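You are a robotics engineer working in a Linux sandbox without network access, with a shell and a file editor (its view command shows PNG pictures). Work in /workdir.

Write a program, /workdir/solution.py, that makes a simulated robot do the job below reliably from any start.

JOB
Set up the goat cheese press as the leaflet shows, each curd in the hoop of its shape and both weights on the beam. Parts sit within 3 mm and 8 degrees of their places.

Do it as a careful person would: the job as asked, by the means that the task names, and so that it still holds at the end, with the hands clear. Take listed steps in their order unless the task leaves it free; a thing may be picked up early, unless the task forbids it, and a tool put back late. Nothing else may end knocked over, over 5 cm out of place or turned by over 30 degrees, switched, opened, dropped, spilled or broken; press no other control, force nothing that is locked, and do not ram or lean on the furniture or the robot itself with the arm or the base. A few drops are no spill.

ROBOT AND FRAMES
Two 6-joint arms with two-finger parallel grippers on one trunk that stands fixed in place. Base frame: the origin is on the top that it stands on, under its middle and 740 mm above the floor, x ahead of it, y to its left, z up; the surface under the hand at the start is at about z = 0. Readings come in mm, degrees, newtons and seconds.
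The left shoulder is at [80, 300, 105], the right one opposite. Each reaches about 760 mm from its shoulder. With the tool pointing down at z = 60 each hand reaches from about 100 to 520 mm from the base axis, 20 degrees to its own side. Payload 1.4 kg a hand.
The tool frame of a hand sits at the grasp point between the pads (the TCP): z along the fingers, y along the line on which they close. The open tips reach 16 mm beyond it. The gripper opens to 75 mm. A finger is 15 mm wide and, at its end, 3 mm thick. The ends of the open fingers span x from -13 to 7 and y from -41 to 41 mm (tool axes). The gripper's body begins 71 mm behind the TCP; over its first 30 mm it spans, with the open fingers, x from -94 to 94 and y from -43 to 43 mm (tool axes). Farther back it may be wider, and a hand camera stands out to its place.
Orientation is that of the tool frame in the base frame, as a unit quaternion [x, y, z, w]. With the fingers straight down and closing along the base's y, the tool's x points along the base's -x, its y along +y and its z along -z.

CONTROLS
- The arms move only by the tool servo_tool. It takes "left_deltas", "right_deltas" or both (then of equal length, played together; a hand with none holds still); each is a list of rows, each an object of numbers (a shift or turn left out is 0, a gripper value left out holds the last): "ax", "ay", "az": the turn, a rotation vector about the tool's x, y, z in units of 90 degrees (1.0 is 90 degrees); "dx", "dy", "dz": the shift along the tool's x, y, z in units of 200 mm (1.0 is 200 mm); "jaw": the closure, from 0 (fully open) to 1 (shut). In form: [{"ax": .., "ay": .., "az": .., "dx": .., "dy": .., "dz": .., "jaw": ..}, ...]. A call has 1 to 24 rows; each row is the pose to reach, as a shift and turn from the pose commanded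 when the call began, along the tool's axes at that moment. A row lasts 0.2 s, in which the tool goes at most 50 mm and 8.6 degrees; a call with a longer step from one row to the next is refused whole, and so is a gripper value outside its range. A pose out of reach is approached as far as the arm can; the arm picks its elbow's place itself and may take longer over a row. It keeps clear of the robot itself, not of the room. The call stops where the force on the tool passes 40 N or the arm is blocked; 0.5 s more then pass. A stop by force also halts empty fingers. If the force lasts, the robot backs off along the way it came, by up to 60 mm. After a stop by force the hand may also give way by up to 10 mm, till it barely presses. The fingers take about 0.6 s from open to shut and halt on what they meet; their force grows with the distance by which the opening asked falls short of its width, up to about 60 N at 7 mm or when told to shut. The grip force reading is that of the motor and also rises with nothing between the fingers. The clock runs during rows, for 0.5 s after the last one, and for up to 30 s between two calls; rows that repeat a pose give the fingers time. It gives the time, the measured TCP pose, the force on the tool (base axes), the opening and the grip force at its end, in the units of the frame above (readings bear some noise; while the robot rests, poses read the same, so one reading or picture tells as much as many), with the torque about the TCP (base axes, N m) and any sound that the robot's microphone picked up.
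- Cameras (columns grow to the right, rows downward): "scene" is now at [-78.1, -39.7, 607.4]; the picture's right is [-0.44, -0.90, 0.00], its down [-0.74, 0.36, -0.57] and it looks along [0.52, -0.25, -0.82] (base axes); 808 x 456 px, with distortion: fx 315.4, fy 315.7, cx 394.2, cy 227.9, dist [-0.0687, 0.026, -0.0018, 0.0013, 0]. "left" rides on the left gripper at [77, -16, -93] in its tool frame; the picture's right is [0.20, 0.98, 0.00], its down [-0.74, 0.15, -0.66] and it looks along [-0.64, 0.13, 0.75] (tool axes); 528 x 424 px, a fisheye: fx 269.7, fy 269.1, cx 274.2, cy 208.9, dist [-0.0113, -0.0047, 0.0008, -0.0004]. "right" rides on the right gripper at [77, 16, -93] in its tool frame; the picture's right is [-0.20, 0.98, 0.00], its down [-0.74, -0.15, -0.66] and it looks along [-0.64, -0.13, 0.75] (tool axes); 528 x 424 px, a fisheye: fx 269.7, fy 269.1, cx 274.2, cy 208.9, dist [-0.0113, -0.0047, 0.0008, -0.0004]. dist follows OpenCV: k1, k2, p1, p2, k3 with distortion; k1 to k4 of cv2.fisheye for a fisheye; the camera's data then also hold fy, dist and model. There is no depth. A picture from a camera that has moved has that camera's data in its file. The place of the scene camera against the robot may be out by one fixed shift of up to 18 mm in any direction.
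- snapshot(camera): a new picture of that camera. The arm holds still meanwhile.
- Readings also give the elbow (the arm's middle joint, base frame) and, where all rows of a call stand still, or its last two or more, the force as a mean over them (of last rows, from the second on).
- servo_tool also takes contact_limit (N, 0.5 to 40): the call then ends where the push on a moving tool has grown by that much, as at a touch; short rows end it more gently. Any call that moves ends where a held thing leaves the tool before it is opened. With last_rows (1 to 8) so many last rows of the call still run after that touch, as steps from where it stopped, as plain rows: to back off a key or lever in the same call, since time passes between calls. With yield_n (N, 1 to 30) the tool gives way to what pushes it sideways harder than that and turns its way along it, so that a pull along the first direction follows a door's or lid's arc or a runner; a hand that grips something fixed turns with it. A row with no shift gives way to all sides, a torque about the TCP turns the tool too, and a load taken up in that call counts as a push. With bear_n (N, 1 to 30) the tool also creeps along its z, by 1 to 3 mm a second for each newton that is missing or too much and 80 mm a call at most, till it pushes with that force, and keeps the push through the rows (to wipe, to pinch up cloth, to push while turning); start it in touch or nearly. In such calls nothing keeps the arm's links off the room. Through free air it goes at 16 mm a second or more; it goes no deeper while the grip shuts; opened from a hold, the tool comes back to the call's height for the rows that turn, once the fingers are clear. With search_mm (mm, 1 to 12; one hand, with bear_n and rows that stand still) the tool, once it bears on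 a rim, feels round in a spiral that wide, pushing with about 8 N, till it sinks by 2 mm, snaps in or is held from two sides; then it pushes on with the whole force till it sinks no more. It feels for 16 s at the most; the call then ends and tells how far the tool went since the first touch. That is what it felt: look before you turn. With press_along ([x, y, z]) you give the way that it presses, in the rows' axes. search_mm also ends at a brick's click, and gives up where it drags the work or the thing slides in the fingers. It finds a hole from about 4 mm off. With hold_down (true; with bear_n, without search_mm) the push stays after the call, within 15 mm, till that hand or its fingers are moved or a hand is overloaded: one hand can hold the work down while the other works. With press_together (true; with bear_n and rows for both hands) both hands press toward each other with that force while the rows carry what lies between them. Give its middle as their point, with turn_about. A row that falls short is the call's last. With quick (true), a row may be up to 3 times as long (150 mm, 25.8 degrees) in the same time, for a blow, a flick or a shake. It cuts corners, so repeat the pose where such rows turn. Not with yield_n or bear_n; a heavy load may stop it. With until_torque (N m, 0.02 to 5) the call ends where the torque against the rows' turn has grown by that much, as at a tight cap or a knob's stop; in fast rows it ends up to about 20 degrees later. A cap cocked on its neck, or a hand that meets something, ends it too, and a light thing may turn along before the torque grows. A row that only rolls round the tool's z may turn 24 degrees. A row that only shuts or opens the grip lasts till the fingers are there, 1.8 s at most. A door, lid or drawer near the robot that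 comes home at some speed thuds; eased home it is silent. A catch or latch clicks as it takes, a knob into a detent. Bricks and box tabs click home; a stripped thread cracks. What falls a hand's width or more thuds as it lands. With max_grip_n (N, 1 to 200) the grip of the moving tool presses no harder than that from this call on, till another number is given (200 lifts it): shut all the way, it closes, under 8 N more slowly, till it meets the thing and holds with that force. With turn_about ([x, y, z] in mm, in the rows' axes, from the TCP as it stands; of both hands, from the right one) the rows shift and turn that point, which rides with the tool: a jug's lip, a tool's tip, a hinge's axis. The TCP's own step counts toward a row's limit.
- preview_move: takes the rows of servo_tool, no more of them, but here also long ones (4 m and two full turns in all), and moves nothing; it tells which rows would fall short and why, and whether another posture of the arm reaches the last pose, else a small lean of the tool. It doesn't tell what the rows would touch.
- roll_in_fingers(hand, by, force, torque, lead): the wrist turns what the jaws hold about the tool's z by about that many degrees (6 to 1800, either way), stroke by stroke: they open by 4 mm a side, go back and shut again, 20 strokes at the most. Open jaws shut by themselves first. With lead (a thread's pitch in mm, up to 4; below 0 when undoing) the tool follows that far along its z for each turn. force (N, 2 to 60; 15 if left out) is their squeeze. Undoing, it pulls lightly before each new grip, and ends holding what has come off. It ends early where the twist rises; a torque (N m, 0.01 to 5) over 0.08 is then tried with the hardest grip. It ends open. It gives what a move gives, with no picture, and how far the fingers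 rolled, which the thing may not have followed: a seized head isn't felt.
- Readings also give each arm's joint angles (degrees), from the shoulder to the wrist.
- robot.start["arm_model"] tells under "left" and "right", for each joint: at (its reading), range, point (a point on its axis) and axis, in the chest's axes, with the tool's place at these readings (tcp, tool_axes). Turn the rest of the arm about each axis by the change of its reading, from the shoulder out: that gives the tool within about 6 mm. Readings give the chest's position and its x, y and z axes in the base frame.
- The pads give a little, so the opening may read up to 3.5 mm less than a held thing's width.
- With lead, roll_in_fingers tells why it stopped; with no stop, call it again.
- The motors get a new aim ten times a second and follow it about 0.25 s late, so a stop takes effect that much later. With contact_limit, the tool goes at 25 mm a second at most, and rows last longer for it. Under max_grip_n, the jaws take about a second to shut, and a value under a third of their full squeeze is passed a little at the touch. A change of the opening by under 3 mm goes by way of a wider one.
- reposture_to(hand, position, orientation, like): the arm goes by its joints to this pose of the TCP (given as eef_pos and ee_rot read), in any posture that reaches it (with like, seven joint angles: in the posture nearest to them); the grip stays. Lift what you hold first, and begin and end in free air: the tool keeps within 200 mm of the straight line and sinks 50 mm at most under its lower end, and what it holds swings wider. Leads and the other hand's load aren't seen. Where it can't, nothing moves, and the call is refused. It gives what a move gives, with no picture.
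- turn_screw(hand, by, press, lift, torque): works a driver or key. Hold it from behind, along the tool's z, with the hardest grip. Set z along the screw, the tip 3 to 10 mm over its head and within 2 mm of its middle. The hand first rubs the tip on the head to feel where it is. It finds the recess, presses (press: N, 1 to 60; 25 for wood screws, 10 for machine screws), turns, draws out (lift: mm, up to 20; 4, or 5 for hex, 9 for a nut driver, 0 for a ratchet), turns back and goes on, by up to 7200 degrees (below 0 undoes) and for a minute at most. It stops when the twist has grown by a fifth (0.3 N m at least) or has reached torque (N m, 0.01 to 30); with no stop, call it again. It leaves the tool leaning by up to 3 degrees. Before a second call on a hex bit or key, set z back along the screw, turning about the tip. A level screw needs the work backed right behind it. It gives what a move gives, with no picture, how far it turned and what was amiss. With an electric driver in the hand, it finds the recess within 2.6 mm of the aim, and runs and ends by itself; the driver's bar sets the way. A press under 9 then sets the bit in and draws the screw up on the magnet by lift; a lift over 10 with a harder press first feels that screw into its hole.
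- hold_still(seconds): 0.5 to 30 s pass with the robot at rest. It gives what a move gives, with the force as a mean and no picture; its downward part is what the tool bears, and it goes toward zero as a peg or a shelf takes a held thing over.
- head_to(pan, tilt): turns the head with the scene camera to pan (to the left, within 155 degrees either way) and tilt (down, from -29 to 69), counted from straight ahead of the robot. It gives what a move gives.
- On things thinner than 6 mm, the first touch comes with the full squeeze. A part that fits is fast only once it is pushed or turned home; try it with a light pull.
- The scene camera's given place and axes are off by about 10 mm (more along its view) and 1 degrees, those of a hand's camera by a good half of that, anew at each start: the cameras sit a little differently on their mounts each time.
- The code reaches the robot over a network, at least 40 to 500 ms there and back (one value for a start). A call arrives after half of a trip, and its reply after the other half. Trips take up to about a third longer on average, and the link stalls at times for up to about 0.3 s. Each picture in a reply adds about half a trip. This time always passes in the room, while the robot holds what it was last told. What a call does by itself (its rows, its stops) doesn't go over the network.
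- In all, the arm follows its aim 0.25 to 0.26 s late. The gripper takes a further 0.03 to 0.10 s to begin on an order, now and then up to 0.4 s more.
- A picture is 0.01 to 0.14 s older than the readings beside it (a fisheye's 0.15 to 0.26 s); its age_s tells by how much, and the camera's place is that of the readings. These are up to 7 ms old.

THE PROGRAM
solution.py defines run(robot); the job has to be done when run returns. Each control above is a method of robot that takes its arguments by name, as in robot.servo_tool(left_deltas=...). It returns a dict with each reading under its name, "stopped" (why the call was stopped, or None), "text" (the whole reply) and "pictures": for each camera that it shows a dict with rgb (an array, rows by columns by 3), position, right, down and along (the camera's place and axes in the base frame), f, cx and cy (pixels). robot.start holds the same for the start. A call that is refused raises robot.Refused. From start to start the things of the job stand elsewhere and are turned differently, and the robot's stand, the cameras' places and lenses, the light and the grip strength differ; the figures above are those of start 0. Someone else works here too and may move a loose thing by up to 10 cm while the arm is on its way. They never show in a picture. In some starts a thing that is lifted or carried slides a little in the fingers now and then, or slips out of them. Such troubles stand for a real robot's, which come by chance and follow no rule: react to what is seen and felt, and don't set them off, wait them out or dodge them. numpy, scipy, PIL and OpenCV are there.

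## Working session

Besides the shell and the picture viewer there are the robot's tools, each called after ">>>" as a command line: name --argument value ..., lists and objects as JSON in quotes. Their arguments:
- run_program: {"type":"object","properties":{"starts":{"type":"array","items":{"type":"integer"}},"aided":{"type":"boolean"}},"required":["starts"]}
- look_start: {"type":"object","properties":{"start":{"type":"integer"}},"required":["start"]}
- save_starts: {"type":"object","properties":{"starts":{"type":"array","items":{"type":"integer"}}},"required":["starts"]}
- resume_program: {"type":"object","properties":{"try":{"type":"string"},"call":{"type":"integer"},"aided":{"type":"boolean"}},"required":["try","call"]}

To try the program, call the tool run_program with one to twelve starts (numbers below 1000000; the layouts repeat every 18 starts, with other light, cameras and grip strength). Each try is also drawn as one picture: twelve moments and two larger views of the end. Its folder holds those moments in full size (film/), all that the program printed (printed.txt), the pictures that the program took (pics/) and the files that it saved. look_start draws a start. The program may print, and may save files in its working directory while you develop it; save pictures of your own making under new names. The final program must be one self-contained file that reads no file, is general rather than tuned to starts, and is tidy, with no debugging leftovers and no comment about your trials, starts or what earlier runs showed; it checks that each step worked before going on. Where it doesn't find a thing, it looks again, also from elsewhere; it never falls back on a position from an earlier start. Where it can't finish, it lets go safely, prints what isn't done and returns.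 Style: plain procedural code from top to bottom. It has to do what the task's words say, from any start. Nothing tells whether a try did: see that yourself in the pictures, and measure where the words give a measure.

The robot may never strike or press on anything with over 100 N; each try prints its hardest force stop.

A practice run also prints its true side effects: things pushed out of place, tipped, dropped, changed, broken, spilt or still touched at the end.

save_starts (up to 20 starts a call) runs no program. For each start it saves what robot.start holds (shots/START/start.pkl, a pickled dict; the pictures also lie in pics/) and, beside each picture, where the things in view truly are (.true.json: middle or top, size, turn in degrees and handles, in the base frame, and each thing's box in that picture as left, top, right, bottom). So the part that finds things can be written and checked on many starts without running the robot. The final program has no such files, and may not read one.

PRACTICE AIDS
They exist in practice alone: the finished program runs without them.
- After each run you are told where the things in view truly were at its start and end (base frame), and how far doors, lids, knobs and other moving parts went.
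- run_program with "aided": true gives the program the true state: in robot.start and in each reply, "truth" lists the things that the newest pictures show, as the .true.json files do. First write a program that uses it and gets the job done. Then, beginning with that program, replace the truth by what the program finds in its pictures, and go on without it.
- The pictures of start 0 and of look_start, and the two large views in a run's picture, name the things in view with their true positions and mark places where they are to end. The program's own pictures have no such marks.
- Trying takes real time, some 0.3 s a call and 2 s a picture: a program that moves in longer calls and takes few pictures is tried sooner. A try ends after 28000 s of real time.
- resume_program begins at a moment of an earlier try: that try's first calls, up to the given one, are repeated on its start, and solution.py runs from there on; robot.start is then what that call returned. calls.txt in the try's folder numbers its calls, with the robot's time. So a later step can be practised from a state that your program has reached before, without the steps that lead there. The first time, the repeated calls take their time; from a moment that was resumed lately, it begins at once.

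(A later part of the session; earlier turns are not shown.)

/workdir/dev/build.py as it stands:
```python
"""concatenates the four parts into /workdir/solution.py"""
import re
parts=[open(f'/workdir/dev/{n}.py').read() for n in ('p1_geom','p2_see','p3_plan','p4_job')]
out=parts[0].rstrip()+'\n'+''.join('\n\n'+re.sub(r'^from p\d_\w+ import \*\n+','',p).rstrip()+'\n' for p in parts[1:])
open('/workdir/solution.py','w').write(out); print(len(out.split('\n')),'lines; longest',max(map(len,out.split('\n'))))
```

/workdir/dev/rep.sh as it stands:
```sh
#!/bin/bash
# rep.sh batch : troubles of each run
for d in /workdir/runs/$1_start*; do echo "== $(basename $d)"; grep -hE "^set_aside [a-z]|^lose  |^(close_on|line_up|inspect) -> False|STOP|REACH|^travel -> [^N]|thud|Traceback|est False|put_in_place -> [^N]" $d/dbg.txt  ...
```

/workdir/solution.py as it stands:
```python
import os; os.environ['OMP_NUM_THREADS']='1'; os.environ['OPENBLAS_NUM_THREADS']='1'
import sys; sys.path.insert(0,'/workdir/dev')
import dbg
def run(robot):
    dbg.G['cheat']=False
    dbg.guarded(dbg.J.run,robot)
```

>>> run_program --starts '[100,101,102,103,104,105,106,107,108,109,110,111]' --aided true

```text
start 100: the program ran to its end; ended at 1169 s after 574 calls; force stops 0; side effects: none; picture: runs/022_start100/film.png
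truly, at the start (base frame, mm): cheese press base middle [255.0, -268.0, 76.0], turned -92.0 degrees; whey tray middle [481.0, -98.0, 8.0], turned -82.0 degrees; round drain plate middle [247.0, -52.0, 8.0], turned -87.0 degrees; round cheese hoop middle [246.0, -622.0, 25.0], turned -88.0 degrees; round curd middle [272.0, -720.0, 23.0], turned -85.0 degrees; round follower middle [354.0, 70.0, 20.0], turned -110.0 degrees; oval drain plate middle [232.0, -505.0, 8.0], turned -84.0 degrees; oval cheese hoop middle [149.0, -26.0, 25.0], turned -99.0 degrees; oval curd middle [357.0, -723.0, 23.0], turned -101.0 degrees; oval follower middle [344.0, -584.0, 20.0], turned -87.0 degrees; square drain plate middle [356.0, -51.0, 8.0], turned -108.0 degrees; square cheese hoop middle [330.0, -507.0, 25.0], turned -99.0 degrees; square curd middle [187.0, -717.0, 23.0], turned -88.0 degrees; square follower middle [383.0, 163.0, 20.0], turned -85.0 degrees; press beam middle [440.0, -427.0, 20.0], turned -87.0 degrees; iron weight middle [518.0, 87.0, 16.0], turned -119.0 degrees
truly, at the end (base frame, mm): cheese press base middle [256.0, -268.0, 76.0], turned -92.0 degrees; whey tray middle [255.0, -269.0, 29.0], turned -91.0 degrees; round drain plate middle [257.0, -191.0, 33.0], turned 171.0 degrees; round cheese hoop middle [257.0, -191.0, 58.0], turned -60.0 degrees; round curd middle [256.0, -191.0, 56.0], turned 55.0 degrees; round follower middle [258.0, -191.0, 91.0], turned -128.0 degrees; oval drain plate middle [255.0, -271.0, 33.0], turned 88.0 degrees; oval cheese hoop middle [255.0, -270.0, 58.0], turned -90.0 degrees; oval follower middle [256.0, -270.0, 91.0], turned -91.0 degrees; square drain plate middle [253.0, -347.0, 33.0], turned -91.0 degrees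; square cheese hoop middle [253.0, -347.0, 58.0], turned -2.0 degrees; square follower middle [254.0, -347.0, 91.0], turned 178.0 degrees; press beam middle [256.0, -269.0, 131.0], turned 88.0 degrees; iron weight middle [254.0, -314.0, 142.0], turned 179.0 degrees; iron weight middle [259.0, -224.0, 142.0], turned -72.0 degrees; cheese press leaflet middle [683.0, -99.0, 133.0], turned -93.0 degrees
FAILED TRY second weight call 547
second weight: not right in its seat
real 2311 sim 1169.0 calls 574 looks 158

start 101: the program ran to its end; ended at 918 s after 533 calls; force stops 0; side effects: none; picture: runs/022_start101/film.png
truly, at the start (base frame, mm): cheese press base middle [282.0, -281.0, 76.0], turned -94.0 degrees; whey tray middle [464.0, -98.0, 8.0], turned -98.0 degrees; round drain plate middle [241.0, -56.0, 8.0], turned -97.0 degrees; round cheese hoop middle [336.0, -519.0, 25.0], turned -88.0 degrees; round curd middle [367.0, -730.0, 23.0], turned -70.0 degrees; round follower middle [343.0, 15.0, 20.0], turned -114.0 degrees; oval drain plate middle [153.0, -451.0, 8.0], turned -115.0 degrees; oval cheese hoop middle [269.0, 38.0, 25.0], turned -90.0 degrees; oval curd middle [450.0, -711.0, 23.0], turned -86.0 degrees; oval follower middle [290.0, -604.0, 20.0], turned -102.0 degrees; square drain plate middle [353.0, -66.0, 8.0], turned -88.0 degrees; square cheese hoop middle [239.0, -508.0, 25.0], turned -123.0 degrees; square curd middle [284.0, -748.0, 23.0], turned -73.0 degrees; square follower middle [343.0, 109.0, 20.0], turned -56.0 degrees; press beam middle [480.0, -461.0, 20.0], turned -90.0 degrees; iron weight middle [442.0, 121.0, 16.0], turned -80.0 degrees
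truly, at the end (base frame, mm): cheese press base middle [282.0, -281.0, 76.0], turned -94.0 degrees; whey tray middle [282.0, -281.0, 29.0], turned -94.0 degrees; round drain plate middle [287.0, -203.0, 33.0], turned 147.0 degrees; round cheese hoop middle [287.0, -203.0, 58.0], turned -88.0 degrees; round follower middle [288.0, -203.0, 91.0], turned -138.0 degrees; oval drain plate middle [281.0, -282.0, 33.0], turned 86.0 degrees; oval cheese hoop middle [281.0, -283.0, 58.0], turned -94.0 degrees; oval follower middle [281.0, -282.0, 91.0], turned -94.0 degrees; square drain plate middle [276.0, -358.0, 33.0], turned 177.0 degrees; square cheese hoop middle [276.0, -358.0, 58.0], turned -3.0 degrees; square follower middle [277.0, -357.0, 91.0], turned -93.0 degrees; press beam middle [282.0, -282.0, 131.0], turned 86.0 degrees; iron weight middle [279.0, -326.0, 142.0], turned -134.0 degrees; iron weight middle [285.0, -236.0, 142.0], turned -61.0 degrees; cheese press leaflet middle [658.0, -62.0, 133.0], turned -94.0 degrees
real 1874 sim 918.0 calls 533 looks 144

start 102: the program ran to its end; ended at 1053 s after 517 calls; force stops 0; side effects: none; picture: runs/022_start102/film.png
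truly, at the start (base frame, mm): cheese press base middle [259.0, -285.0, 76.0], turned -94.0 degrees; whey tray middle [481.0, -99.0, 8.0], turned -89.0 degrees; round drain plate middle [153.0, -54.0, 8.0], turned -52.0 degrees; round cheese hoop middle [176.0, -612.0, 25.0], turned -73.0 degrees; round curd middle [280.0, -727.0, 23.0], turned -84.0 degrees; round follower middle [272.0, 28.0, 20.0], turned -94.0 degrees; oval drain plate middle [223.0, -516.0, 8.0], turned -91.0 degrees; oval cheese hoop middle [167.0, 49.0, 25.0], turned -91.0 degrees; oval curd middle [365.0, -729.0, 23.0], turned -100.0 degrees; oval follower middle [323.0, -609.0, 20.0], turned -92.0 degrees; square drain plate middle [345.0, -49.0, 8.0], turned -85.0 degrees; square cheese hoop middle [327.0, -517.0, 25.0], turned -95.0 degrees; square curd middle [195.0, -726.0, 23.0], turned -87.0 degrees; square follower middle [227.0, 152.0, 20.0], turned -84.0 degrees; press beam middle [445.0, -415.0, 20.0], turned -98.0 degrees; iron weight middle [461.0, 77.0, 16.0], turned -61.0 degrees
truly, at the end (base frame, mm): cheese press base middle [259.0, -285.0, 76.0], turned -94.0 degrees; whey tray middle [259.0, -285.0, 29.0], turned -94.0 degrees; round drain plate middle [264.0, -207.0, 33.0], turned -170.0 degrees; round cheese hoop middle [264.0, -207.0, 58.0], turned -35.0 degrees; round follower middle [265.0, -207.0, 91.0], turned -141.0 degrees; oval drain plate middle [259.0, -286.0, 33.0], turned -94.0 degrees; oval cheese hoop middle [258.0, -286.0, 58.0], turned -93.0 degrees; oval follower middle [258.0, -285.0, 91.0], turned -94.0 degrees; square drain plate middle [254.0, -362.0, 33.0], turned 176.0 degrees; square cheese hoop middle [254.0, -363.0, 58.0], turned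 -5.0 degrees; square follower middle [255.0, -363.0, 91.0], turned 175.0 degrees; press beam middle [259.0, -284.0, 131.0], turned 86.0 degrees; iron weight middle [261.0, -239.0, 142.0], turned -91.0 degrees; iron weight middle [256.0, -330.0, 142.0], turned -50.0 degrees; cheese press leaflet middle [677.0, -8.0, 133.0], turned -88.0 degrees
FAILED TRY round plate call 102
round plate: put down to be taken anew
FAILED TRY square follower call 345
square follower: no longer where it was seen
real 2019 sim 1053.0 calls 517 looks 147

start 103: the program ran to its end; ended at 1129 s after 508 calls; force stops 0; side effects: none; picture: runs/022_start103/film.png
truly, at the start (base frame, mm): cheese press base middle [275.0, -288.0, 76.0], turned -83.0 degrees; whey tray middle [459.0, -128.0, 8.0], turned -86.0 degrees; round drain plate middle [228.0, -63.0, 8.0], turned -90.0 degrees; round cheese hoop middle [256.0, -614.0, 25.0], turned -95.0 degrees; round curd middle [371.0, -730.0, 23.0], turned -93.0 degrees; round follower middle [236.0, 21.0, 20.0], turned -50.0 degrees; oval drain plate middle [145.0, -410.0, 8.0], turned -88.0 degrees; oval cheese hoop middle [138.0, 13.0, 25.0], turned -84.0 degrees; oval curd middle [454.0, -744.0, 23.0], turned -109.0 degrees; oval follower middle [257.0, -530.0, 20.0], turned -86.0 degrees; square drain plate middle [353.0, -60.0, 8.0], turned -74.0 degrees; square cheese hoop middle [345.0, -494.0, 25.0], turned -88.0 degrees; square curd middle [287.0, -715.0, 23.0], turned -96.0 degrees; square follower middle [353.0, 123.0, 20.0], turned -113.0 degrees; press beam middle [463.0, -449.0, 20.0], turned -95.0 degrees; iron weight middle [478.0, 67.0, 16.0], turned -67.0 degrees
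truly, at the end (base frame, mm): cheese press base middle [275.0, -288.0, 76.0], turned -83.0 degrees; whey tray middle [276.0, -287.0, 30.0], turned -83.0 degrees; round drain plate middle [267.0, -209.0, 34.0], turned 175.0 degrees; round cheese hoop middle [267.0, -209.0, 58.0], turned -61.0 degrees; round curd middle [267.0, -209.0, 56.0], turned 19.0 degrees; round follower middle [236.0, 21.0, 20.0], turned -50.0 degrees; oval drain plate middle [276.0, -288.0, 34.0], turned -83.0 degrees; oval cheese hoop middle [276.0, -288.0, 58.0], turned 97.0 degrees; oval curd middle [276.0, -288.0, 56.0], turned -83.0 degrees; square drain plate middle [285.0, -364.0, 34.0], turned -173.0 degrees; square cheese hoop middle [284.0, -365.0, 58.0], turned 7.0 degrees; square curd middle [285.0, -365.0, 56.0], turned -83.0 degrees; square follower middle [353.0, 123.0, 20.0], turned -113.0 degrees; press beam middle [463.0, -449.0, 20.0], turned -95.0 degrees; iron weight middle [478.0, 67.0, 16.0], turned -67.0 degrees; iron weight middle [566.0, -389.0, 16.0], turned -83.0 degrees
FAILED TRY square follower call 351
square follower: not found
FAILED TRY square follower call 377
square follower: not found
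FAILED TRY square follower call 403
square follower: not found
FAILED TRY square follower call 429
square follower: not found
FAILED TRY square follower call 455
square follower: not found
FAILED TRY square follower call 481
square follower: not found
FAILED TRY square follower call 507
square follower: not found
Not done: square follower, round follower, oval follower, beam, first weight, second weight
real 1920 sim 1128.4 calls 508 looks 179

start 104: the program ran to its end; ended at 968 s after 544 calls; force stops 0; side effects: none; picture: runs/022_start104/film.png
truly, at the start (base frame, mm): cheese press base middle [289.0, -292.0, 76.0], turned -88.0 degrees; whey tray middle [502.0, -136.0, 8.0], turned -87.0 degrees; round drain plate middle [161.0, -44.0, 8.0], turned -114.0 degrees; round cheese hoop middle [277.0, -593.0, 25.0], turned -96.0 degrees; round curd middle [308.0, -745.0, 23.0], turned -79.0 degrees; round follower middle [326.0, 32.0, 20.0], turned -86.0 degrees; oval drain plate middle [173.0, -466.0, 8.0], turned -114.0 degrees; oval cheese hoop middle [230.0, 60.0, 25.0], turned -128.0 degrees; oval curd middle [393.0, -739.0, 23.0], turned -95.0 degrees; oval follower middle [350.0, -593.0, 20.0], turned -94.0 degrees; square drain plate middle [355.0, -68.0, 8.0], turned -102.0 degrees; square cheese hoop middle [274.0, -511.0, 25.0], turned -72.0 degrees; square curd middle [223.0, -750.0, 23.0], turned -82.0 degrees; square follower middle [422.0, 63.0, 20.0], turned -56.0 degrees; press beam middle [442.0, -436.0, 20.0], turned -84.0 degrees; iron weight middle [528.0, 75.0, 16.0], turned -80.0 degrees
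truly, at the end (base frame, mm): cheese press base middle [289.0, -292.0, 76.0], turned -88.0 degrees; whey tray middle [289.0, -292.0, 29.0], turned -88.0 degrees; round drain plate middle [286.0, -214.0, 33.0], turned 137.0 degrees; round cheese hoop middle [286.0, -215.0, 58.0], turned -78.0 degrees; round follower middle [286.0, -215.0, 91.0], turned -117.0 degrees; oval drain plate middle [289.0, -293.0, 33.0], turned 92.0 degrees; oval cheese hoop middle [288.0, -293.0, 58.0], turned -87.0 degrees; oval follower middle [289.0, -294.0, 91.0], turned -87.0 degrees; square drain plate middle [292.0, -370.0, 33.0], turned -178.0 degrees; square cheese hoop middle [293.0, -371.0, 58.0], turned 92.0 degrees; square follower middle [293.0, -371.0, 91.0], turned -88.0 degrees; press beam middle [290.0, -293.0, 131.0], turned -88.0 degrees; iron weight middle [293.0, -338.0, 142.0], turned -127.0 degrees; iron weight middle [287.0, -248.0, 142.0], turned -92.0 degrees; cheese press leaflet middle [679.0, -118.0, 133.0], turned -89.0 degrees
real 1882 sim 967.9 calls 544 looks 148

start 105: the program ran to its end; ended at 995 s after 570 calls; force stops 0; side effects: none; picture: runs/022_start105/film.png
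truly, at the start (base frame, mm): cheese press base middle [271.0, -282.0, 76.0], turned -76.0 degrees; whey tray middle [461.0, -165.0, 8.0], turned -80.0 degrees; round drain plate middle [249.0, -54.0, 8.0], turned -106.0 degrees; round cheese hoop middle [177.0, -552.0, 25.0], turned -99.0 degrees; round curd middle [302.0, -745.0, 23.0], turned -109.0 degrees; round follower middle [247.0, 33.0, 20.0], turned -56.0 degrees; oval drain plate middle [262.0, -511.0, 8.0], turned -115.0 degrees; oval cheese hoop middle [146.0, 12.0, 25.0], turned -65.0 degrees; oval curd middle [378.0, -782.0, 23.0], turned -125.0 degrees; oval follower middle [350.0, -600.0, 20.0], turned -95.0 degrees; square drain plate middle [341.0, -41.0, 8.0], turned -83.0 degrees; square cheese hoop middle [360.0, -502.0, 25.0], turned -90.0 degrees; square curd middle [225.0, -708.0, 23.0], turned -112.0 degrees; square follower middle [345.0, 114.0, 20.0], turned -64.0 degrees; press beam middle [430.0, -469.0, 20.0], turned -89.0 degrees; iron weight middle [436.0, 51.0, 16.0], turned -86.0 degrees
truly, at the end (base frame, mm): cheese press base middle [271.0, -282.0, 76.0], turned -76.0 degrees; whey tray middle [272.0, -281.0, 29.0], turned -76.0 degrees; round drain plate middle [252.0, -206.0, 33.0], turned 174.0 degrees; round cheese hoop middle [252.0, -206.0, 58.0], turned -51.0 degrees; round follower middle [251.0, -206.0, 91.0], turned -90.0 degrees; oval drain plate middle [271.0, -282.0, 33.0], turned 104.0 degrees; oval cheese hoop middle [271.0, -283.0, 58.0], turned 104.0 degrees; oval follower middle [271.0, -284.0, 91.0], turned -76.0 degrees; square drain plate middle [290.0, -357.0, 33.0], turned -75.0 degrees; square cheese hoop middle [290.0, -358.0, 58.0], turned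 105.0 degrees; square follower middle [290.0, -359.0, 91.0], turned -165.0 degrees; press beam middle [272.0, -281.0, 131.0], turned -76.0 degrees; iron weight middle [282.0, -325.0, 142.0], turned -130.0 degrees; iron weight middle [260.0, -238.0, 142.0], turned -39.0 degrees; cheese press leaflet middle [680.0, -32.0, 133.0], turned -87.0 degrees
FAILED TRY square hoop call 200
square hoop: put down to be taken anew
real 1980 sim 995.4 calls 570 looks 152

start 106: the program ran to its end; ended at 1023 s after 551 calls; force stops 0; side effects: none; picture: runs/022_start106/film.png
truly, at the start (base frame, mm): cheese press base middle [312.0, -269.0, 76.0], turned -92.0 degrees; whey tray middle [447.0, -96.0, 8.0], turned -90.0 degrees; round drain plate middle [217.0, -57.0, 8.0], turned -87.0 degrees; round cheese hoop middle [142.0, -543.0, 25.0], turned -121.0 degrees; round curd middle [344.0, -726.0, 23.0], turned -84.0 degrees; round follower middle [342.0, 46.0, 20.0], turned -108.0 degrees; oval drain plate middle [158.0, -449.0, 8.0], turned -103.0 degrees; oval cheese hoop middle [243.0, 46.0, 25.0], turned -109.0 degrees; oval curd middle [429.0, -728.0, 23.0], turned -100.0 degrees; oval follower middle [328.0, -584.0, 20.0], turned -97.0 degrees; square drain plate middle [339.0, -41.0, 8.0], turned -86.0 degrees; square cheese hoop middle [285.0, -480.0, 25.0], turned -89.0 degrees; square curd middle [259.0, -724.0, 23.0], turned -87.0 degrees; square follower middle [311.0, 173.0, 20.0], turned -81.0 degrees; press beam middle [460.0, -457.0, 20.0], turned -85.0 degrees; iron weight middle [450.0, 109.0, 16.0], turned -56.0 degrees
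truly, at the end (base frame, mm): cheese press base middle [312.0, -269.0, 76.0], turned -92.0 degrees; whey tray middle [312.0, -270.0, 29.0], turned -92.0 degrees; round drain plate middle [315.0, -192.0, 33.0], turned 167.0 degrees; round cheese hoop middle [315.0, -192.0, 58.0], turned -81.0 degrees; round follower middle [316.0, -192.0, 91.0], turned -137.0 degrees; oval drain plate middle [312.0, -272.0, 33.0], turned 88.0 degrees; oval cheese hoop middle [313.0, -271.0, 58.0], turned -92.0 degrees; oval follower middle [312.0, -271.0, 91.0], turned -92.0 degrees; square drain plate middle [309.0, -348.0, 33.0], turned 178.0 degrees; square cheese hoop middle [309.0, -347.0, 58.0], turned -2.0 degrees; square follower middle [310.0, -348.0, 91.0], turned 178.0 degrees; press beam middle [313.0, -270.0, 131.0], turned 88.0 degrees; iron weight middle [310.0, -315.0, 142.0], turned -105.0 degrees; iron weight middle [314.0, -224.0, 142.0], turned -42.0 degrees; cheese press leaflet middle [633.0, -98.0, 133.0], turned -87.0 degrees
FAILED TRY first weight call 489
first weight: slipped out of the fingers
real 2011 sim 1023.2 calls 551 looks 149

start 107: the program ran to its end; ended at 1070 s after 517 calls; force stops 0; side effects: none; picture: runs/022_start107/film.png
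truly, at the start (base frame, mm): cheese press base middle [282.0, -291.0, 76.0], turned -82.0 degrees; whey tray middle [453.0, -115.0, 8.0], turned -89.0 degrees; round drain plate middle [150.0, -102.0, 8.0], turned -100.0 degrees; round cheese hoop middle [274.0, -597.0, 25.0], turned -72.0 degrees; round curd middle [278.0, -750.0, 23.0], turned -66.0 degrees; round follower middle [336.0, 45.0, 20.0], turned -81.0 degrees; oval drain plate middle [187.0, -538.0, 8.0], turned -99.0 degrees; oval cheese hoop middle [162.0, 23.0, 25.0], turned -69.0 degrees; oval curd middle [359.0, -725.0, 23.0], turned -82.0 degrees; oval follower middle [371.0, -601.0, 20.0], turned -87.0 degrees; square drain plate middle [346.0, -49.0, 8.0], turned -92.0 degrees; square cheese hoop middle [377.0, -515.0, 25.0], turned -113.0 degrees; square curd middle [197.0, -774.0, 23.0], turned -69.0 degrees; square follower middle [292.0, 180.0, 20.0], turned -65.0 degrees; press beam middle [468.0, -467.0, 20.0], turned -95.0 degrees; iron weight middle [477.0, 63.0, 16.0], turned -87.0 degrees
truly, at the end (base frame, mm): cheese press base middle [213.0, -315.0, 76.0], turned -81.0 degrees; whey tray middle [212.0, -314.0, 29.0], turned -81.0 degrees; round drain plate middle [200.0, -237.0, 33.0], turned 153.0 degrees; round cheese hoop middle [200.0, -238.0, 58.0], turned -35.0 degrees; round follower middle [200.0, -238.0, 91.0], turned -121.0 degrees; oval drain plate middle [212.0, -315.0, 33.0], turned -81.0 degrees; oval cheese hoop middle [212.0, -315.0, 58.0], turned 99.0 degrees; oval follower middle [212.0, -314.0, 91.0], turned -81.0 degrees; square drain plate middle [224.0, -392.0, 33.0], turned -172.0 degrees; square cheese hoop middle [224.0, -392.0, 58.0], turned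 98.0 degrees; square follower middle [225.0, -392.0, 91.0], turned -172.0 degrees; press beam middle [214.0, -314.0, 131.0], turned -81.0 degrees; iron weight middle [206.0, -270.0, 142.0], turned -148.0 degrees; iron weight middle [221.0, -360.0, 142.0], turned -78.0 degrees; cheese press leaflet middle [648.0, -66.0, 133.0], turned -84.0 degrees
real 1980 sim 1070.2 calls 517 looks 142

start 108: the program ran to its end; ended at 1004 s after 533 calls; force stops 0; side effects: none; picture: runs/022_start108/film.png
truly, at the start (base frame, mm): cheese press base middle [310.0, -290.0, 76.0], turned -96.0 degrees; whey tray middle [452.0, -115.0, 8.0], turned -89.0 degrees; round drain plate middle [244.0, -54.0, 8.0], turned -67.0 degrees; round cheese hoop middle [137.0, -471.0, 25.0], turned -114.0 degrees; round curd middle [317.0, -724.0, 23.0], turned -87.0 degrees; round follower middle [337.0, 66.0, 20.0], turned -71.0 degrees; oval drain plate middle [239.0, -512.0, 8.0], turned -73.0 degrees; oval cheese hoop middle [231.0, 61.0, 25.0], turned -82.0 degrees; oval curd middle [402.0, -730.0, 23.0], turned -103.0 degrees; oval follower middle [352.0, -586.0, 20.0], turned -73.0 degrees; square drain plate middle [355.0, -68.0, 8.0], turned -84.0 degrees; square cheese hoop middle [357.0, -502.0, 25.0], turned -96.0 degrees; square curd middle [232.0, -719.0, 23.0], turned -90.0 degrees; square follower middle [316.0, 176.0, 20.0], turned -109.0 degrees; press beam middle [436.0, -454.0, 20.0], turned -87.0 degrees; iron weight middle [459.0, 63.0, 16.0], turned -102.0 degrees
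truly, at the end (base frame, mm): cheese press base middle [310.0, -290.0, 76.0], turned -96.0 degrees; whey tray middle [309.0, -289.0, 29.0], turned -95.0 degrees; round drain plate middle [317.0, -212.0, 33.0], turned -175.0 degrees; round cheese hoop middle [317.0, -212.0, 58.0], turned -86.0 degrees; round follower middle [317.0, -213.0, 91.0], turned -99.0 degrees; oval drain plate middle [309.0, -291.0, 33.0], turned 85.0 degrees; oval cheese hoop middle [309.0, -290.0, 58.0], turned -95.0 degrees; oval follower middle [309.0, -290.0, 91.0], turned -95.0 degrees; square drain plate middle [302.0, -367.0, 33.0], turned 174.0 degrees; square cheese hoop middle [303.0, -367.0, 58.0], turned 84.0 degrees; square follower middle [303.0, -368.0, 91.0], turned 173.0 degrees; press beam middle [309.0, -290.0, 131.0], turned 84.0 degrees; iron weight middle [314.0, -246.0, 142.0], turned -134.0 degrees; iron weight middle [304.0, -334.0, 142.0], turned -116.0 degrees; cheese press leaflet middle [690.0, -133.0, 133.0], turned -90.0 degrees
real 1919 sim 1003.6 calls 533 looks 143

start 109: the program ran to its end; ended at 1076 s after 593 calls; force stops 0; side effects: none; picture: runs/022_start109/film.png
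truly, at the start (base frame, mm): cheese press base middle [279.0, -271.0, 76.0], turned -85.0 degrees; whey tray middle [450.0, -101.0, 8.0], turned -87.0 degrees; round drain plate middle [257.0, -45.0, 8.0], turned -85.0 degrees; round cheese hoop middle [255.0, -622.0, 25.0], turned -103.0 degrees; round curd middle [437.0, -707.0, 23.0], turned -77.0 degrees; round follower middle [263.0, 81.0, 20.0], turned -96.0 degrees; oval drain plate middle [161.0, -508.0, 8.0], turned -79.0 degrees; oval cheese hoop middle [187.0, 33.0, 25.0], turned -88.0 degrees; oval curd middle [522.0, -698.0, 23.0], turned -93.0 degrees; oval follower middle [334.0, -601.0, 20.0], turned -99.0 degrees; square drain plate middle [340.0, -38.0, 8.0], turned -90.0 degrees; square cheese hoop middle [311.0, -522.0, 25.0], turned -82.0 degrees; square follower middle [271.0, 173.0, 20.0], turned -118.0 degrees; press beam middle [439.0, -421.0, 20.0], turned -92.0 degrees; iron weight middle [444.0, 95.0, 16.0], turned -56.0 degrees; iron weight middle [527.0, -440.0, 16.0], turned -62.0 degrees
truly, at the end (base frame, mm): cheese press base middle [279.0, -271.0, 76.0], turned -85.0 degrees; whey tray middle [279.0, -272.0, 29.0], turned -85.0 degrees; round drain plate middle [272.0, -194.0, 33.0], turned -173.0 degrees; round cheese hoop middle [271.0, -194.0, 58.0], turned -35.0 degrees; round follower middle [271.0, -195.0, 91.0], turned -139.0 degrees; oval drain plate middle [279.0, -272.0, 33.0], turned 95.0 degrees; oval cheese hoop middle [279.0, -272.0, 58.0], turned -85.0 degrees; oval follower middle [279.0, -271.0, 91.0], turned -85.0 degrees; square drain plate middle [285.0, -350.0, 33.0], turned 5.0 degrees; square cheese hoop middle [286.0, -350.0, 58.0], turned 95.0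 degrees; square follower middle [286.0, -349.0, 91.0], turned -175.0 degrees; press beam middle [280.0, -271.0, 131.0], turned 95.0 degrees; iron weight middle [285.0, -316.0, 142.0], turned -106.0 degrees; iron weight middle [277.0, -226.0, 142.0], turned -24.0 degrees; cheese press leaflet middle [648.0, -56.0, 133.0], turned -98.0 degrees
real 2006 sim 1076.3 calls 593 looks 154

start 110: the program ran to its end; ended at 967 s after 522 calls; force stops 0; side effects: none; picture: runs/022_start110/film.png
truly, at the start (base frame, mm): cheese press base middle [317.0, -296.0, 76.0], turned -90.0 degrees; whey tray middle [455.0, -119.0, 8.0], turned -93.0 degrees; round drain plate middle [159.0, -110.0, 8.0], turned -97.0 degrees; round cheese hoop middle [199.0, -617.0, 25.0], turned -51.0 degrees; round curd middle [414.0, -734.0, 23.0], turned -95.0 degrees; round follower middle [265.0, 51.0, 20.0], turned -90.0 degrees; oval drain plate middle [187.0, -435.0, 8.0], turned -78.0 degrees; oval cheese hoop middle [176.0, 62.0, 25.0], turned -108.0 degrees; oval curd middle [497.0, -751.0, 23.0], turned -111.0 degrees; oval follower middle [325.0, -608.0, 20.0], turned -82.0 degrees; square drain plate middle [337.0, -60.0, 8.0], turned -91.0 degrees; square cheese hoop middle [330.0, -511.0, 25.0], turned -76.0 degrees; square follower middle [369.0, 117.0, 20.0], turned -88.0 degrees; press beam middle [443.0, -437.0, 20.0], turned -84.0 degrees; iron weight middle [467.0, 111.0, 16.0], turned -104.0 degrees; iron weight middle [560.0, -409.0, 16.0], turned -114.0 degrees
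truly, at the end (base frame, mm): cheese press base middle [317.0, -296.0, 76.0], turned -90.0 degrees; whey tray middle [317.0, -296.0, 29.0], turned -91.0 degrees; round drain plate middle [317.0, -218.0, 33.0], turned 157.0 degrees; round cheese hoop middle [317.0, -218.0, 58.0], turned -11.0 degrees; round follower middle [317.0, -218.0, 91.0], turned -136.0 degrees; oval drain plate middle [317.0, -297.0, 33.0], turned 88.0 degrees; oval cheese hoop middle [317.0, -297.0, 58.0], turned -92.0 degrees; oval follower middle [317.0, -297.0, 91.0], turned -91.0 degrees; square drain plate middle [316.0, -374.0, 33.0], turned 179.0 degrees; square cheese hoop middle [317.0, -375.0, 58.0], turned -1.0 degrees; square follower middle [317.0, -374.0, 91.0], turned 179.0 degrees; press beam middle [317.0, -296.0, 131.0], turned -90.0 degrees; iron weight middle [316.0, -341.0, 142.0], turned 178.0 degrees; iron weight middle [317.0, -251.0, 142.0], turned -85.0 degrees; cheese press leaflet middle [660.0, -120.0, 133.0], turned -82.0 degrees
FAILED TRY second weight call 483
second weight: slipped out of the fingers
real 1875 sim 966.9 calls 522 looks 145

start 111: the program ran to its end; ended at 1451 s after 826 calls; force stops 0; side effects: none; picture: runs/022_start111/film.png
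truly, at the start (base frame, mm): cheese press base middle [308.0, -272.0, 76.0], turned -92.0 degrees; whey tray middle [456.0, -132.0, 8.0], turned -97.0 degrees; round drain plate middle [177.0, -150.0, 8.0], turned -58.0 degrees; round cheese hoop middle [183.0, -558.0, 25.0], turned -97.0 degrees; round curd middle [305.0, -734.0, 23.0], turned -75.0 degrees; round follower middle [346.0, 34.0, 20.0], turned -103.0 degrees; oval drain plate middle [163.0, -464.0, 8.0], turned -79.0 degrees; oval cheese hoop middle [231.0, 56.0, 25.0], turned -127.0 degrees; oval curd middle [389.0, -722.0, 23.0], turned -91.0 degrees; oval follower middle [256.0, -590.0, 20.0], turned -103.0 degrees; square drain plate middle [347.0, -53.0, 8.0], turned -82.0 degrees; square cheese hoop middle [341.0, -501.0, 25.0], turned -70.0 degrees; square curd middle [221.0, -745.0, 23.0], turned -78.0 degrees; square follower middle [355.0, 154.0, 20.0], turned -106.0 degrees; press beam middle [453.0, -485.0, 20.0], turned -81.0 degrees; iron weight middle [441.0, 96.0, 16.0], turned -72.0 degrees
truly, at the end (base frame, mm): cheese press base middle [308.0, -272.0, 76.0], turned -92.0 degrees; whey tray middle [309.0, -272.0, 29.0], turned -92.0 degrees; round drain plate middle [312.0, -194.0, 33.0], turned -151.0 degrees; round cheese hoop middle [311.0, -194.0, 58.0], turned -62.0 degrees; round follower middle [311.0, -195.0, 91.0], turned -120.0 degrees; oval drain plate middle [309.0, -273.0, 33.0], turned 88.0 degrees; oval cheese hoop middle [308.0, -273.0, 58.0], turned -93.0 degrees; oval follower middle [308.0, -274.0, 91.0], turned -92.0 degrees; square drain plate middle [306.0, -350.0, 33.0], turned -92.0 degrees; square cheese hoop middle [306.0, -350.0, 58.0], turned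 -2.0 degrees; square follower middle [306.0, -351.0, 91.0], turned 179.0 degrees; press beam middle [308.0, -272.0, 131.0], turned -92.0 degrees; iron weight middle [306.0, -317.0, 142.0], turned -125.0 degrees; iron weight middle [309.0, -227.0, 142.0], turned -66.0 degrees; cheese press leaflet middle [648.0, -122.0, 133.0], turned -93.0 degrees
FAILED TRY square plate call 97
square plate: not right in its seat
FAILED TRY square plate call 122
square plate: not found
FAILED TRY square plate call 163
square plate: slipped out of the fingers
FAILED TRY oval hoop call 373
oval hoop: slipped out of the fingers
FAILED TRY beam call 665
beam: put down to be taken anew
FAILED TRY beam call 685
beam: slipped out of the fingers
FAILED TRY first weight call 747
first weight: slipped out of the fingers
real 2739 sim 1451.1 calls 826 looks 230
```

```bash
cd /workdir/dev; export OMP_NUM_THREADS=1; python3 build.py; bash rep.sh 022 14; cat lk.py; grep -n "^ L" ../runs/022_start103/dbg.txt | cut -c1-200 | head -16
```

```text
1848 lines; longest 120
== 022_start100
line_up -> False
  #544 t1122 13r 38.0mm   -> [277.7 -324.6 234.4]  op 62.1 0.0  REACH: row 3 (row 3: joint 4 at its end (1 is at the shoulder); short by 6.0 mm and 5.
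  #545 t1123 13r 35.6mm   -> [278.9 -325.7 233.3]  op 62.1 0.1  REACH: row 2 (row 2: joint 4 at its end (1 is at the shoulder); short by 6.0 mm and 5.
travel -> fell short
SEATED? second weight est False [1.9 -0.4 3.8 0.0] true True [1.0 1.6 0.0 0.0 0.0]
inspect -> False
put_in_place -> not right in its seat
== 022_start101
== 022_start102
set_aside round plate (call 96, real 450s)
put_in_place -> put down to be taken anew
close_on -> False
put_in_place -> no longer where it was seen
== 022_start103
put_in_place -> not found
put_in_place -> not found
put_in_place -> not found
put_in_place -> not found
put_in_place -> not found
put_in_place -> not found
put_in_place -> not found
== 022_start104
  #505 t902 11r 46.1mm   -> [298.0 -253.1 192.8]  op 62.6 0.1  REACH: row 4 (row 4: joint 4 at its end (1 is at the shoulder); short by 6.0 mm and 4.0
  #506 t903 9r 32.5mm   -> [298.5 -253.1 192.1]  op 62.6 0.1  REACH: row 1 (row 1: joint 4 at its end (1 is at the shoulder); short by 4.0 mm and 2.0 
travel -> fell short
  #539 t958 2r 0.0mm 0.16666666666666663 {'max_grip_n': 200} -> [286.4 -336.9 141.8]  op 62.6 0.1  REACH: row 1 (row 1: the arm can't take that pose f
  #541 t962 15r 68.1mm   -> [295.5 -348.4 197.8]  op 62.6 0.0  REACH: row 8 (row 8: joint 4 at its end (1 is at the shoulder); short by 4.0 mm and 3.0
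  #542 t963 9r 30.4mm   -> [296.5 -349.3 196.8]  op 62.6 0.0  REACH: row 1 (row 1: joint 4 at its end (1 is at the shoulder); short by 3.0 mm and 2.0 
travel -> fell short
== 022_start105
line_up -> False
set_aside square hoop (call 191, real 645s)
put_in_place -> put down to be taken anew
  #508 t888 8r 52.1mm   -> [272.6 -281.9 174.1]  op 57.5 0.1  REACH: row 1 (row 1: joint 4 at its end (1 is at the shoulder); short by 5.0 mm and 0.0 
  #509 t889 8r 47.3mm   -> [273.4 -282.1 174.9]  op 57.5 0.0  REACH: row 1 (row 1: joint 4 at its end (1 is at the shoulder); short by 9.0 mm and 0.0 
travel -> fell short
  #532 t932 11r 48.8mm   -> [264.3 -243.3 198.8]  op 62.0 0.0  REACH: row 4 (row 4: joint 4 at its end (1 is at the shoulder); short by 6.0 mm and 5.0
  #533 t934 9r 34.1mm   -> [264.3 -243.3 198.8]  op 62.0 0.0  REACH: row 1 (row 1: joint 4 at its end (1 is at the shoulder); short by 4.0 mm and 2.0 
travel -> fell short
  #567 t990 14r 53.6mm   -> [283.9 -320.4 199.8]  op 62.2 0.0  REACH: row 6 (row 6: joint 4 at its end (1 is at the shoulder); short by 7.0 mm and 6.0
  #568 t992 11r 35.3mm   -> [285.0 -320.0 198.5]  op 62.2 0.0  REACH: row 2 (row 2: joint 4 at its end (1 is at the shoulder); short by 5.0 mm and 5.0
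travel -> fell short
== 022_start106
  #82 t169 6r 51.5mm   -> [307.5 -336.0 54.4]  op 50.6 0.1 STOP stopped in row 3 : the held thing left the tool
  #484 t908 20r 140.4mm   -> [484.2 -317.7 77.8]  op 0.1 27.8 STOP stopped in row 18 : the held thing left the tool
travel -> stopped in row 18 : the held thing left the tool
lose  (call 484, real 1746s)
put_in_place -> slipped out of the fingers
  #511 t956 10r 46.1mm   -> [320.8 -225.6 195.7]  op 61.8 0.1  REACH: row 3 (row 3: joint 4 at its end (1 is at the shoulder); short by 6.0 mm and 4.0
  #512 t957 9r 37.5mm   -> [320.6 -226.0 194.7]  op 61.8 0.1  REACH: row 1 (row 1: joint 4 at its end (1 is at the shoulder); short by 4.0 mm and 2.0 
travel -> fell short
  #548 t1018 15r 58.3mm   -> [316.7 -303.2 203.3]  op 62.4 0.1  REACH: row 8 (row 8: joint 4 at its end (1 is at the shoulder); short by 8.0 mm and 7.
  #549 t1019 11r 29.3mm   -> [316.7 -302.9 203.4]  op 62.4 0.0  REACH: row 1 (row 1: joint 4 at its end (1 is at the shoulder); short by 10.0 mm and 0
travel -> fell short
== 022_start107
  #440 t920 9r 57.3mm   -> [213.7 -308.8 176.2]  op 57.3 0.0  REACH: row 1 (row 1: joint 4 at its end (1 is at the shoulder); short by 5.0 mm and 0.0 
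  #441 t921 9r 55.7mm   -> [214.3 -309.4 177.0]  op 57.3 0.1  REACH: row 1 (row 1: joint 4 at its end (1 is at the shoulder); short by 9.0 mm and 0.0 
travel -> fell short
  #479 t997 13r 70.2mm   -> [212.8 -266.5 198.6]  op 62.7 0.1  REACH: row 6 (row 6: joint 4 at its end (1 is at the shoulder); short by 8.0 mm and 6.0
  #480 t998 9r 37.7mm   -> [214.6 -267.5 197.6]  op 62.7 0.0  REACH: row 2 (row 2: joint 4 at its end (1 is at the shoulder); short by 6.0 mm and 4.0 
travel -> fell short
  #514 t1063 14r 68.2mm   -> [231.1 -366.9 203.1]  op 62.4 0.1  REACH: row 7 (row 7: joint 4 at its end (1 is at the shoulder); short by 3.0 mm and 3.
  #515 t1064 8r 29.8mm   -> [231.8 -367.1 201.2]  op 62.4 0.1  REACH: row 2 (row 2: joint 4 at its end (1 is at the shoulder); short by 6.0 mm and 5.0
travel -> fell short
== 022_start108
  #124 t241 5r 42.0mm   -> [316.8 -212.2 56.5]  op 55.0 0.1 STOP stopped in row 3 : the held thing left the tool
== 022_start109
  #510 t938 8r 58.3mm   -> [277.4 -277.1 171.4]  op 57.8 0.1  REACH: row 1 (row 1: joint 4 at its end (1 is at the shoulder); short by 6.0 mm and 0.0 
  #511 t939 8r 54.4mm   -> [277.8 -277.1 172.3]  op 57.8 0.1  REACH: row 1 (row 1: joint 4 at its end (1 is at the shoulder); short by 10.0 mm and 0.0
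travel -> fell short
  #550 t1005 11r 60.8mm   -> [271.5 -233.7 194.6]  op 62.5 0.1  REACH: row 3 (row 3: joint 4 at its end (1 is at the shoulder); short by 5.0 mm and 2.
  #551 t1006 10r 49.1mm   -> [271.5 -233.7 194.6]  op 62.5 0.0  REACH: row 1 (row 1: joint 4 at its end (1 is at the shoulder); short by 4.0 mm and 2.
travel -> fell short
  #590 t1071 15r 60.3mm   -> [280.7 -307.0 199.8]  op 62.4 0.1  REACH: row 6 (row 6: joint 4 at its end (1 is at the shoulder); short by 6.0 mm and 5.
  #591 t1072 12r 38.8mm   -> [280.8 -307.0 199.8]  op 62.4 0.1  REACH: row 1 (row 1: joint 4 at its end (1 is at the shoulder); short by 10.0 mm and 0
travel -> fell short
== 022_start110
  #464 t866 14r 53.5mm   -> [317.1 -243.6 198.6]  op 62.2 0.1  REACH: row 6 (row 6: joint 4 at its end (1 is at the shoulder); short by 7.0 mm and 7.0
  #465 t868 11r 34.7mm   -> [317.2 -242.8 196.6]  op 62.2 0.1  REACH: row 2 (row 2: joint 4 at its end (1 is at the shoulder); short by 6.0 mm and 5.0
travel -> fell short
  #480 t897 17r 156.1mm   -> [470.9 -52.0 53.4]  op 0.0 36.9 STOP stopped in row 17 : the held thing left the tool
travel -> stopped in row 17 : the held thing left the tool
lose  (call 480, real 1737s)
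put_in_place -> slipped out of the fingers
  #519 t961 11r 48.2mm   -> [318.3 -342.8 202.7]  op 62.7 0.1  REACH: row 4 (row 4: joint 4 at its end (1 is at the shoulder); short by 9.0 mm and 7.0
  #520 t962 10r 37.7mm   -> [319.5 -342.8 201.7]  op 62.7 0.1  REACH: row 1 (row 1: joint 4 at its end (1 is at the shoulder); short by 4.0 mm and 2.0
travel -> fell short
== 022_start111
inspect -> False
put_in_place -> not right in its seat
put_in_place -> not found
  #144 t322 11r 214.5mm   -> [189.3 -102.3 195.4]  op 50.6 0.1 STOP stopped in row 4 : the held thing left the tool
travel -> stopped in row 4 : the held thing left the tool
  #160 t355 20r 131.5mm   -> [187.0 -77.6 40.8]  op 0.0 36.7 STOP stopped in row 1 : the held thing left the tool
travel -> stopped in row 1 : the held thing left the tool
lose  (call 160, real 784s)
put_in_place -> slipped out of the fingers
  #370 t702 21r 234.2mm   -> [154.7 -113.8 70.3]  op 23.4 0.1 STOP stopped in row 12 : the held thing left the tool
travel -> stopped in row 12 : the held thing left the tool
lose  (call 370, real 1446s)
put_in_place -> slipped out of the fingers
  #639 t1150 11r 45.8mm  {'contact_limit': 18} -> [308.9 -270.5 168.6]  op 47.4 55.2 STOP stopped in row 4 : the force on the tool changed by as much 
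"""python3 lk.py rundir 15,16 [pre|post] [scale] : overlay sheets"""
import os; os.environ['OMP_NUM_THREADS']='1'
import sys,pickle
from t_see import *
def load(d,i):
    L=pickle.load(open(f'../runs/{d}/look_{i:03d}.pkl','rb')); return L
if __name__=='__main__':
    d=sys.argv[1]; ims=[]
    which=sys.argv[3] if len(sys.argv)>3 else 'post'
    sc=float(sys.argv[4]) if len(sys.argv)>4 else 1.5
    for i in map(int,sys.argv[2].split(',')):
        L=load(d,i); W=L[which if which!='raw' else 'post']; view=view_of(L['pic'])
        W['reading']=view['given']@inverse(W['given mount'])
        ims.append(overlay(W,view,L['pic'],sc,names=[n for n in W['poses'] if is_known(W,n)] if which!='raw' else ['leaflet']))
    sheet(ims,2 if len(ims)>1 else 1,'a')
5: L1  new bea,sw,tra,sh,lea,sp,fw,boa  play [-0.0 -0.0 -0.0] tool [361.3 -303.8 214.5]
9: L2 tra95/1 bea99/0 sw98/0 fw98/0 lea100/1 sp100/0 new rf,rp,oh,of  play [-0.0 -0.0 -0.1] tool [275.3 -110.7 206.5]
13: L3 tra92/1 oh86/2 bea99/0 of79/5 rf100/1 fw89/2 sw98/0 rp100/0 lea100/2 sp100/0 new bas  play [-0.1 -0.0 -0.1] tool [158.9 -113.7 195.7]
17: L4 tra92/2 bas96/2 of86/8 rf100/1 sp100/0 rp100/0 lea100/2 bea100/0   play [-0.2 0.4 -0.2] tool [247.0 -230.9 195.4]
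22: L5 bea99/1 bas97/1 sh85/1 sw99/0 boa!61/1 new op,rh,sc  play [-0.1 -0.0 0.2] tool [249.0 -368.2 193.9]
26: L6 bas91/0 bea96/0 rh93/2 sc91/0 sh93/2 boa89/1 sw98/1 op100/0 new oc,rc  play [0.1 -0.1 0.3] tool [157.0 -485.7 194.4]
30: L7 bea99/3 rh87/2 sh98/1 oc91/1 rc94/1 sc96/1 boa99/1 sw98/0   play [-0.2 -0.7 -0.0] tool [285.3 -546.7 207.0]
34: L8 bea97/2 tra97/2 oc92/0 rc94/0 sw99/1 sh99/0 boa100/1 lea100/1   play [0.0 -0.3 0.0] tool [415.5 -428.4 204.0]
38: L9 tra92/1 bea100/0 of!64/5 sw99/0 fw99/0 sp100/0 lea100/1 bas100/0   play [-0.1 -0.4 -0.1] tool [371.5 -83.0 205.1]
42: L10 bas94/1 bea100/0 tra93/1 oh91/1 rf98/0 fw82/0 sh97/1 of+64/3 sw95/0 rp100/0 sp100/0 lea100/1   play [-0.2 -0.4 -0.2] tool [162.4 -18.9 205.6]
47: L11 bas89/0 rh83/1 bea98/1 oc91/1 rc91/0 boa92/0 sc92/0 sh93/1 tra84/2 op100/0 sw96/0   play [-0.2 0.3 0.4] tool [162.8 -581.9 202.0]
51: L12 bas95/0 tra94/0 bea96/0 rh94/1 oc88/1 rc89/0 sh91/2 sc89/1 boa98/1 fw91/0 sw98/1 lea99/0 sp98/0 rp100/1 op100/1   play [0.2 -0.0 0.1] tool [237.1 -299.6 189.4]
58: L13 tra91/5 rf100/0 bas97/2 oh80/2 rp100/0 sp100/0   play [0.2 -0.7 0.0] tool [416.0 -133.7 59.4]
62: L14 tra97/1 bas94/4 rp98/0 oh92/1 sp100/0 rf100/0   play [0.2 -0.6 0.1] tool [411.5 -134.4 26.7]
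67: L15 tra94/0 bas100/3 rp100/0 rf100/0 oh85/1 sp100/0   play [0.3 -1.0 -0.1] tool [411.2 -134.0 33.5]
75: L16 tra95/0 bas100/1 bea100/0   play [0.0 -0.6 0.1] tool [227.7 -294.8 63.8]
```

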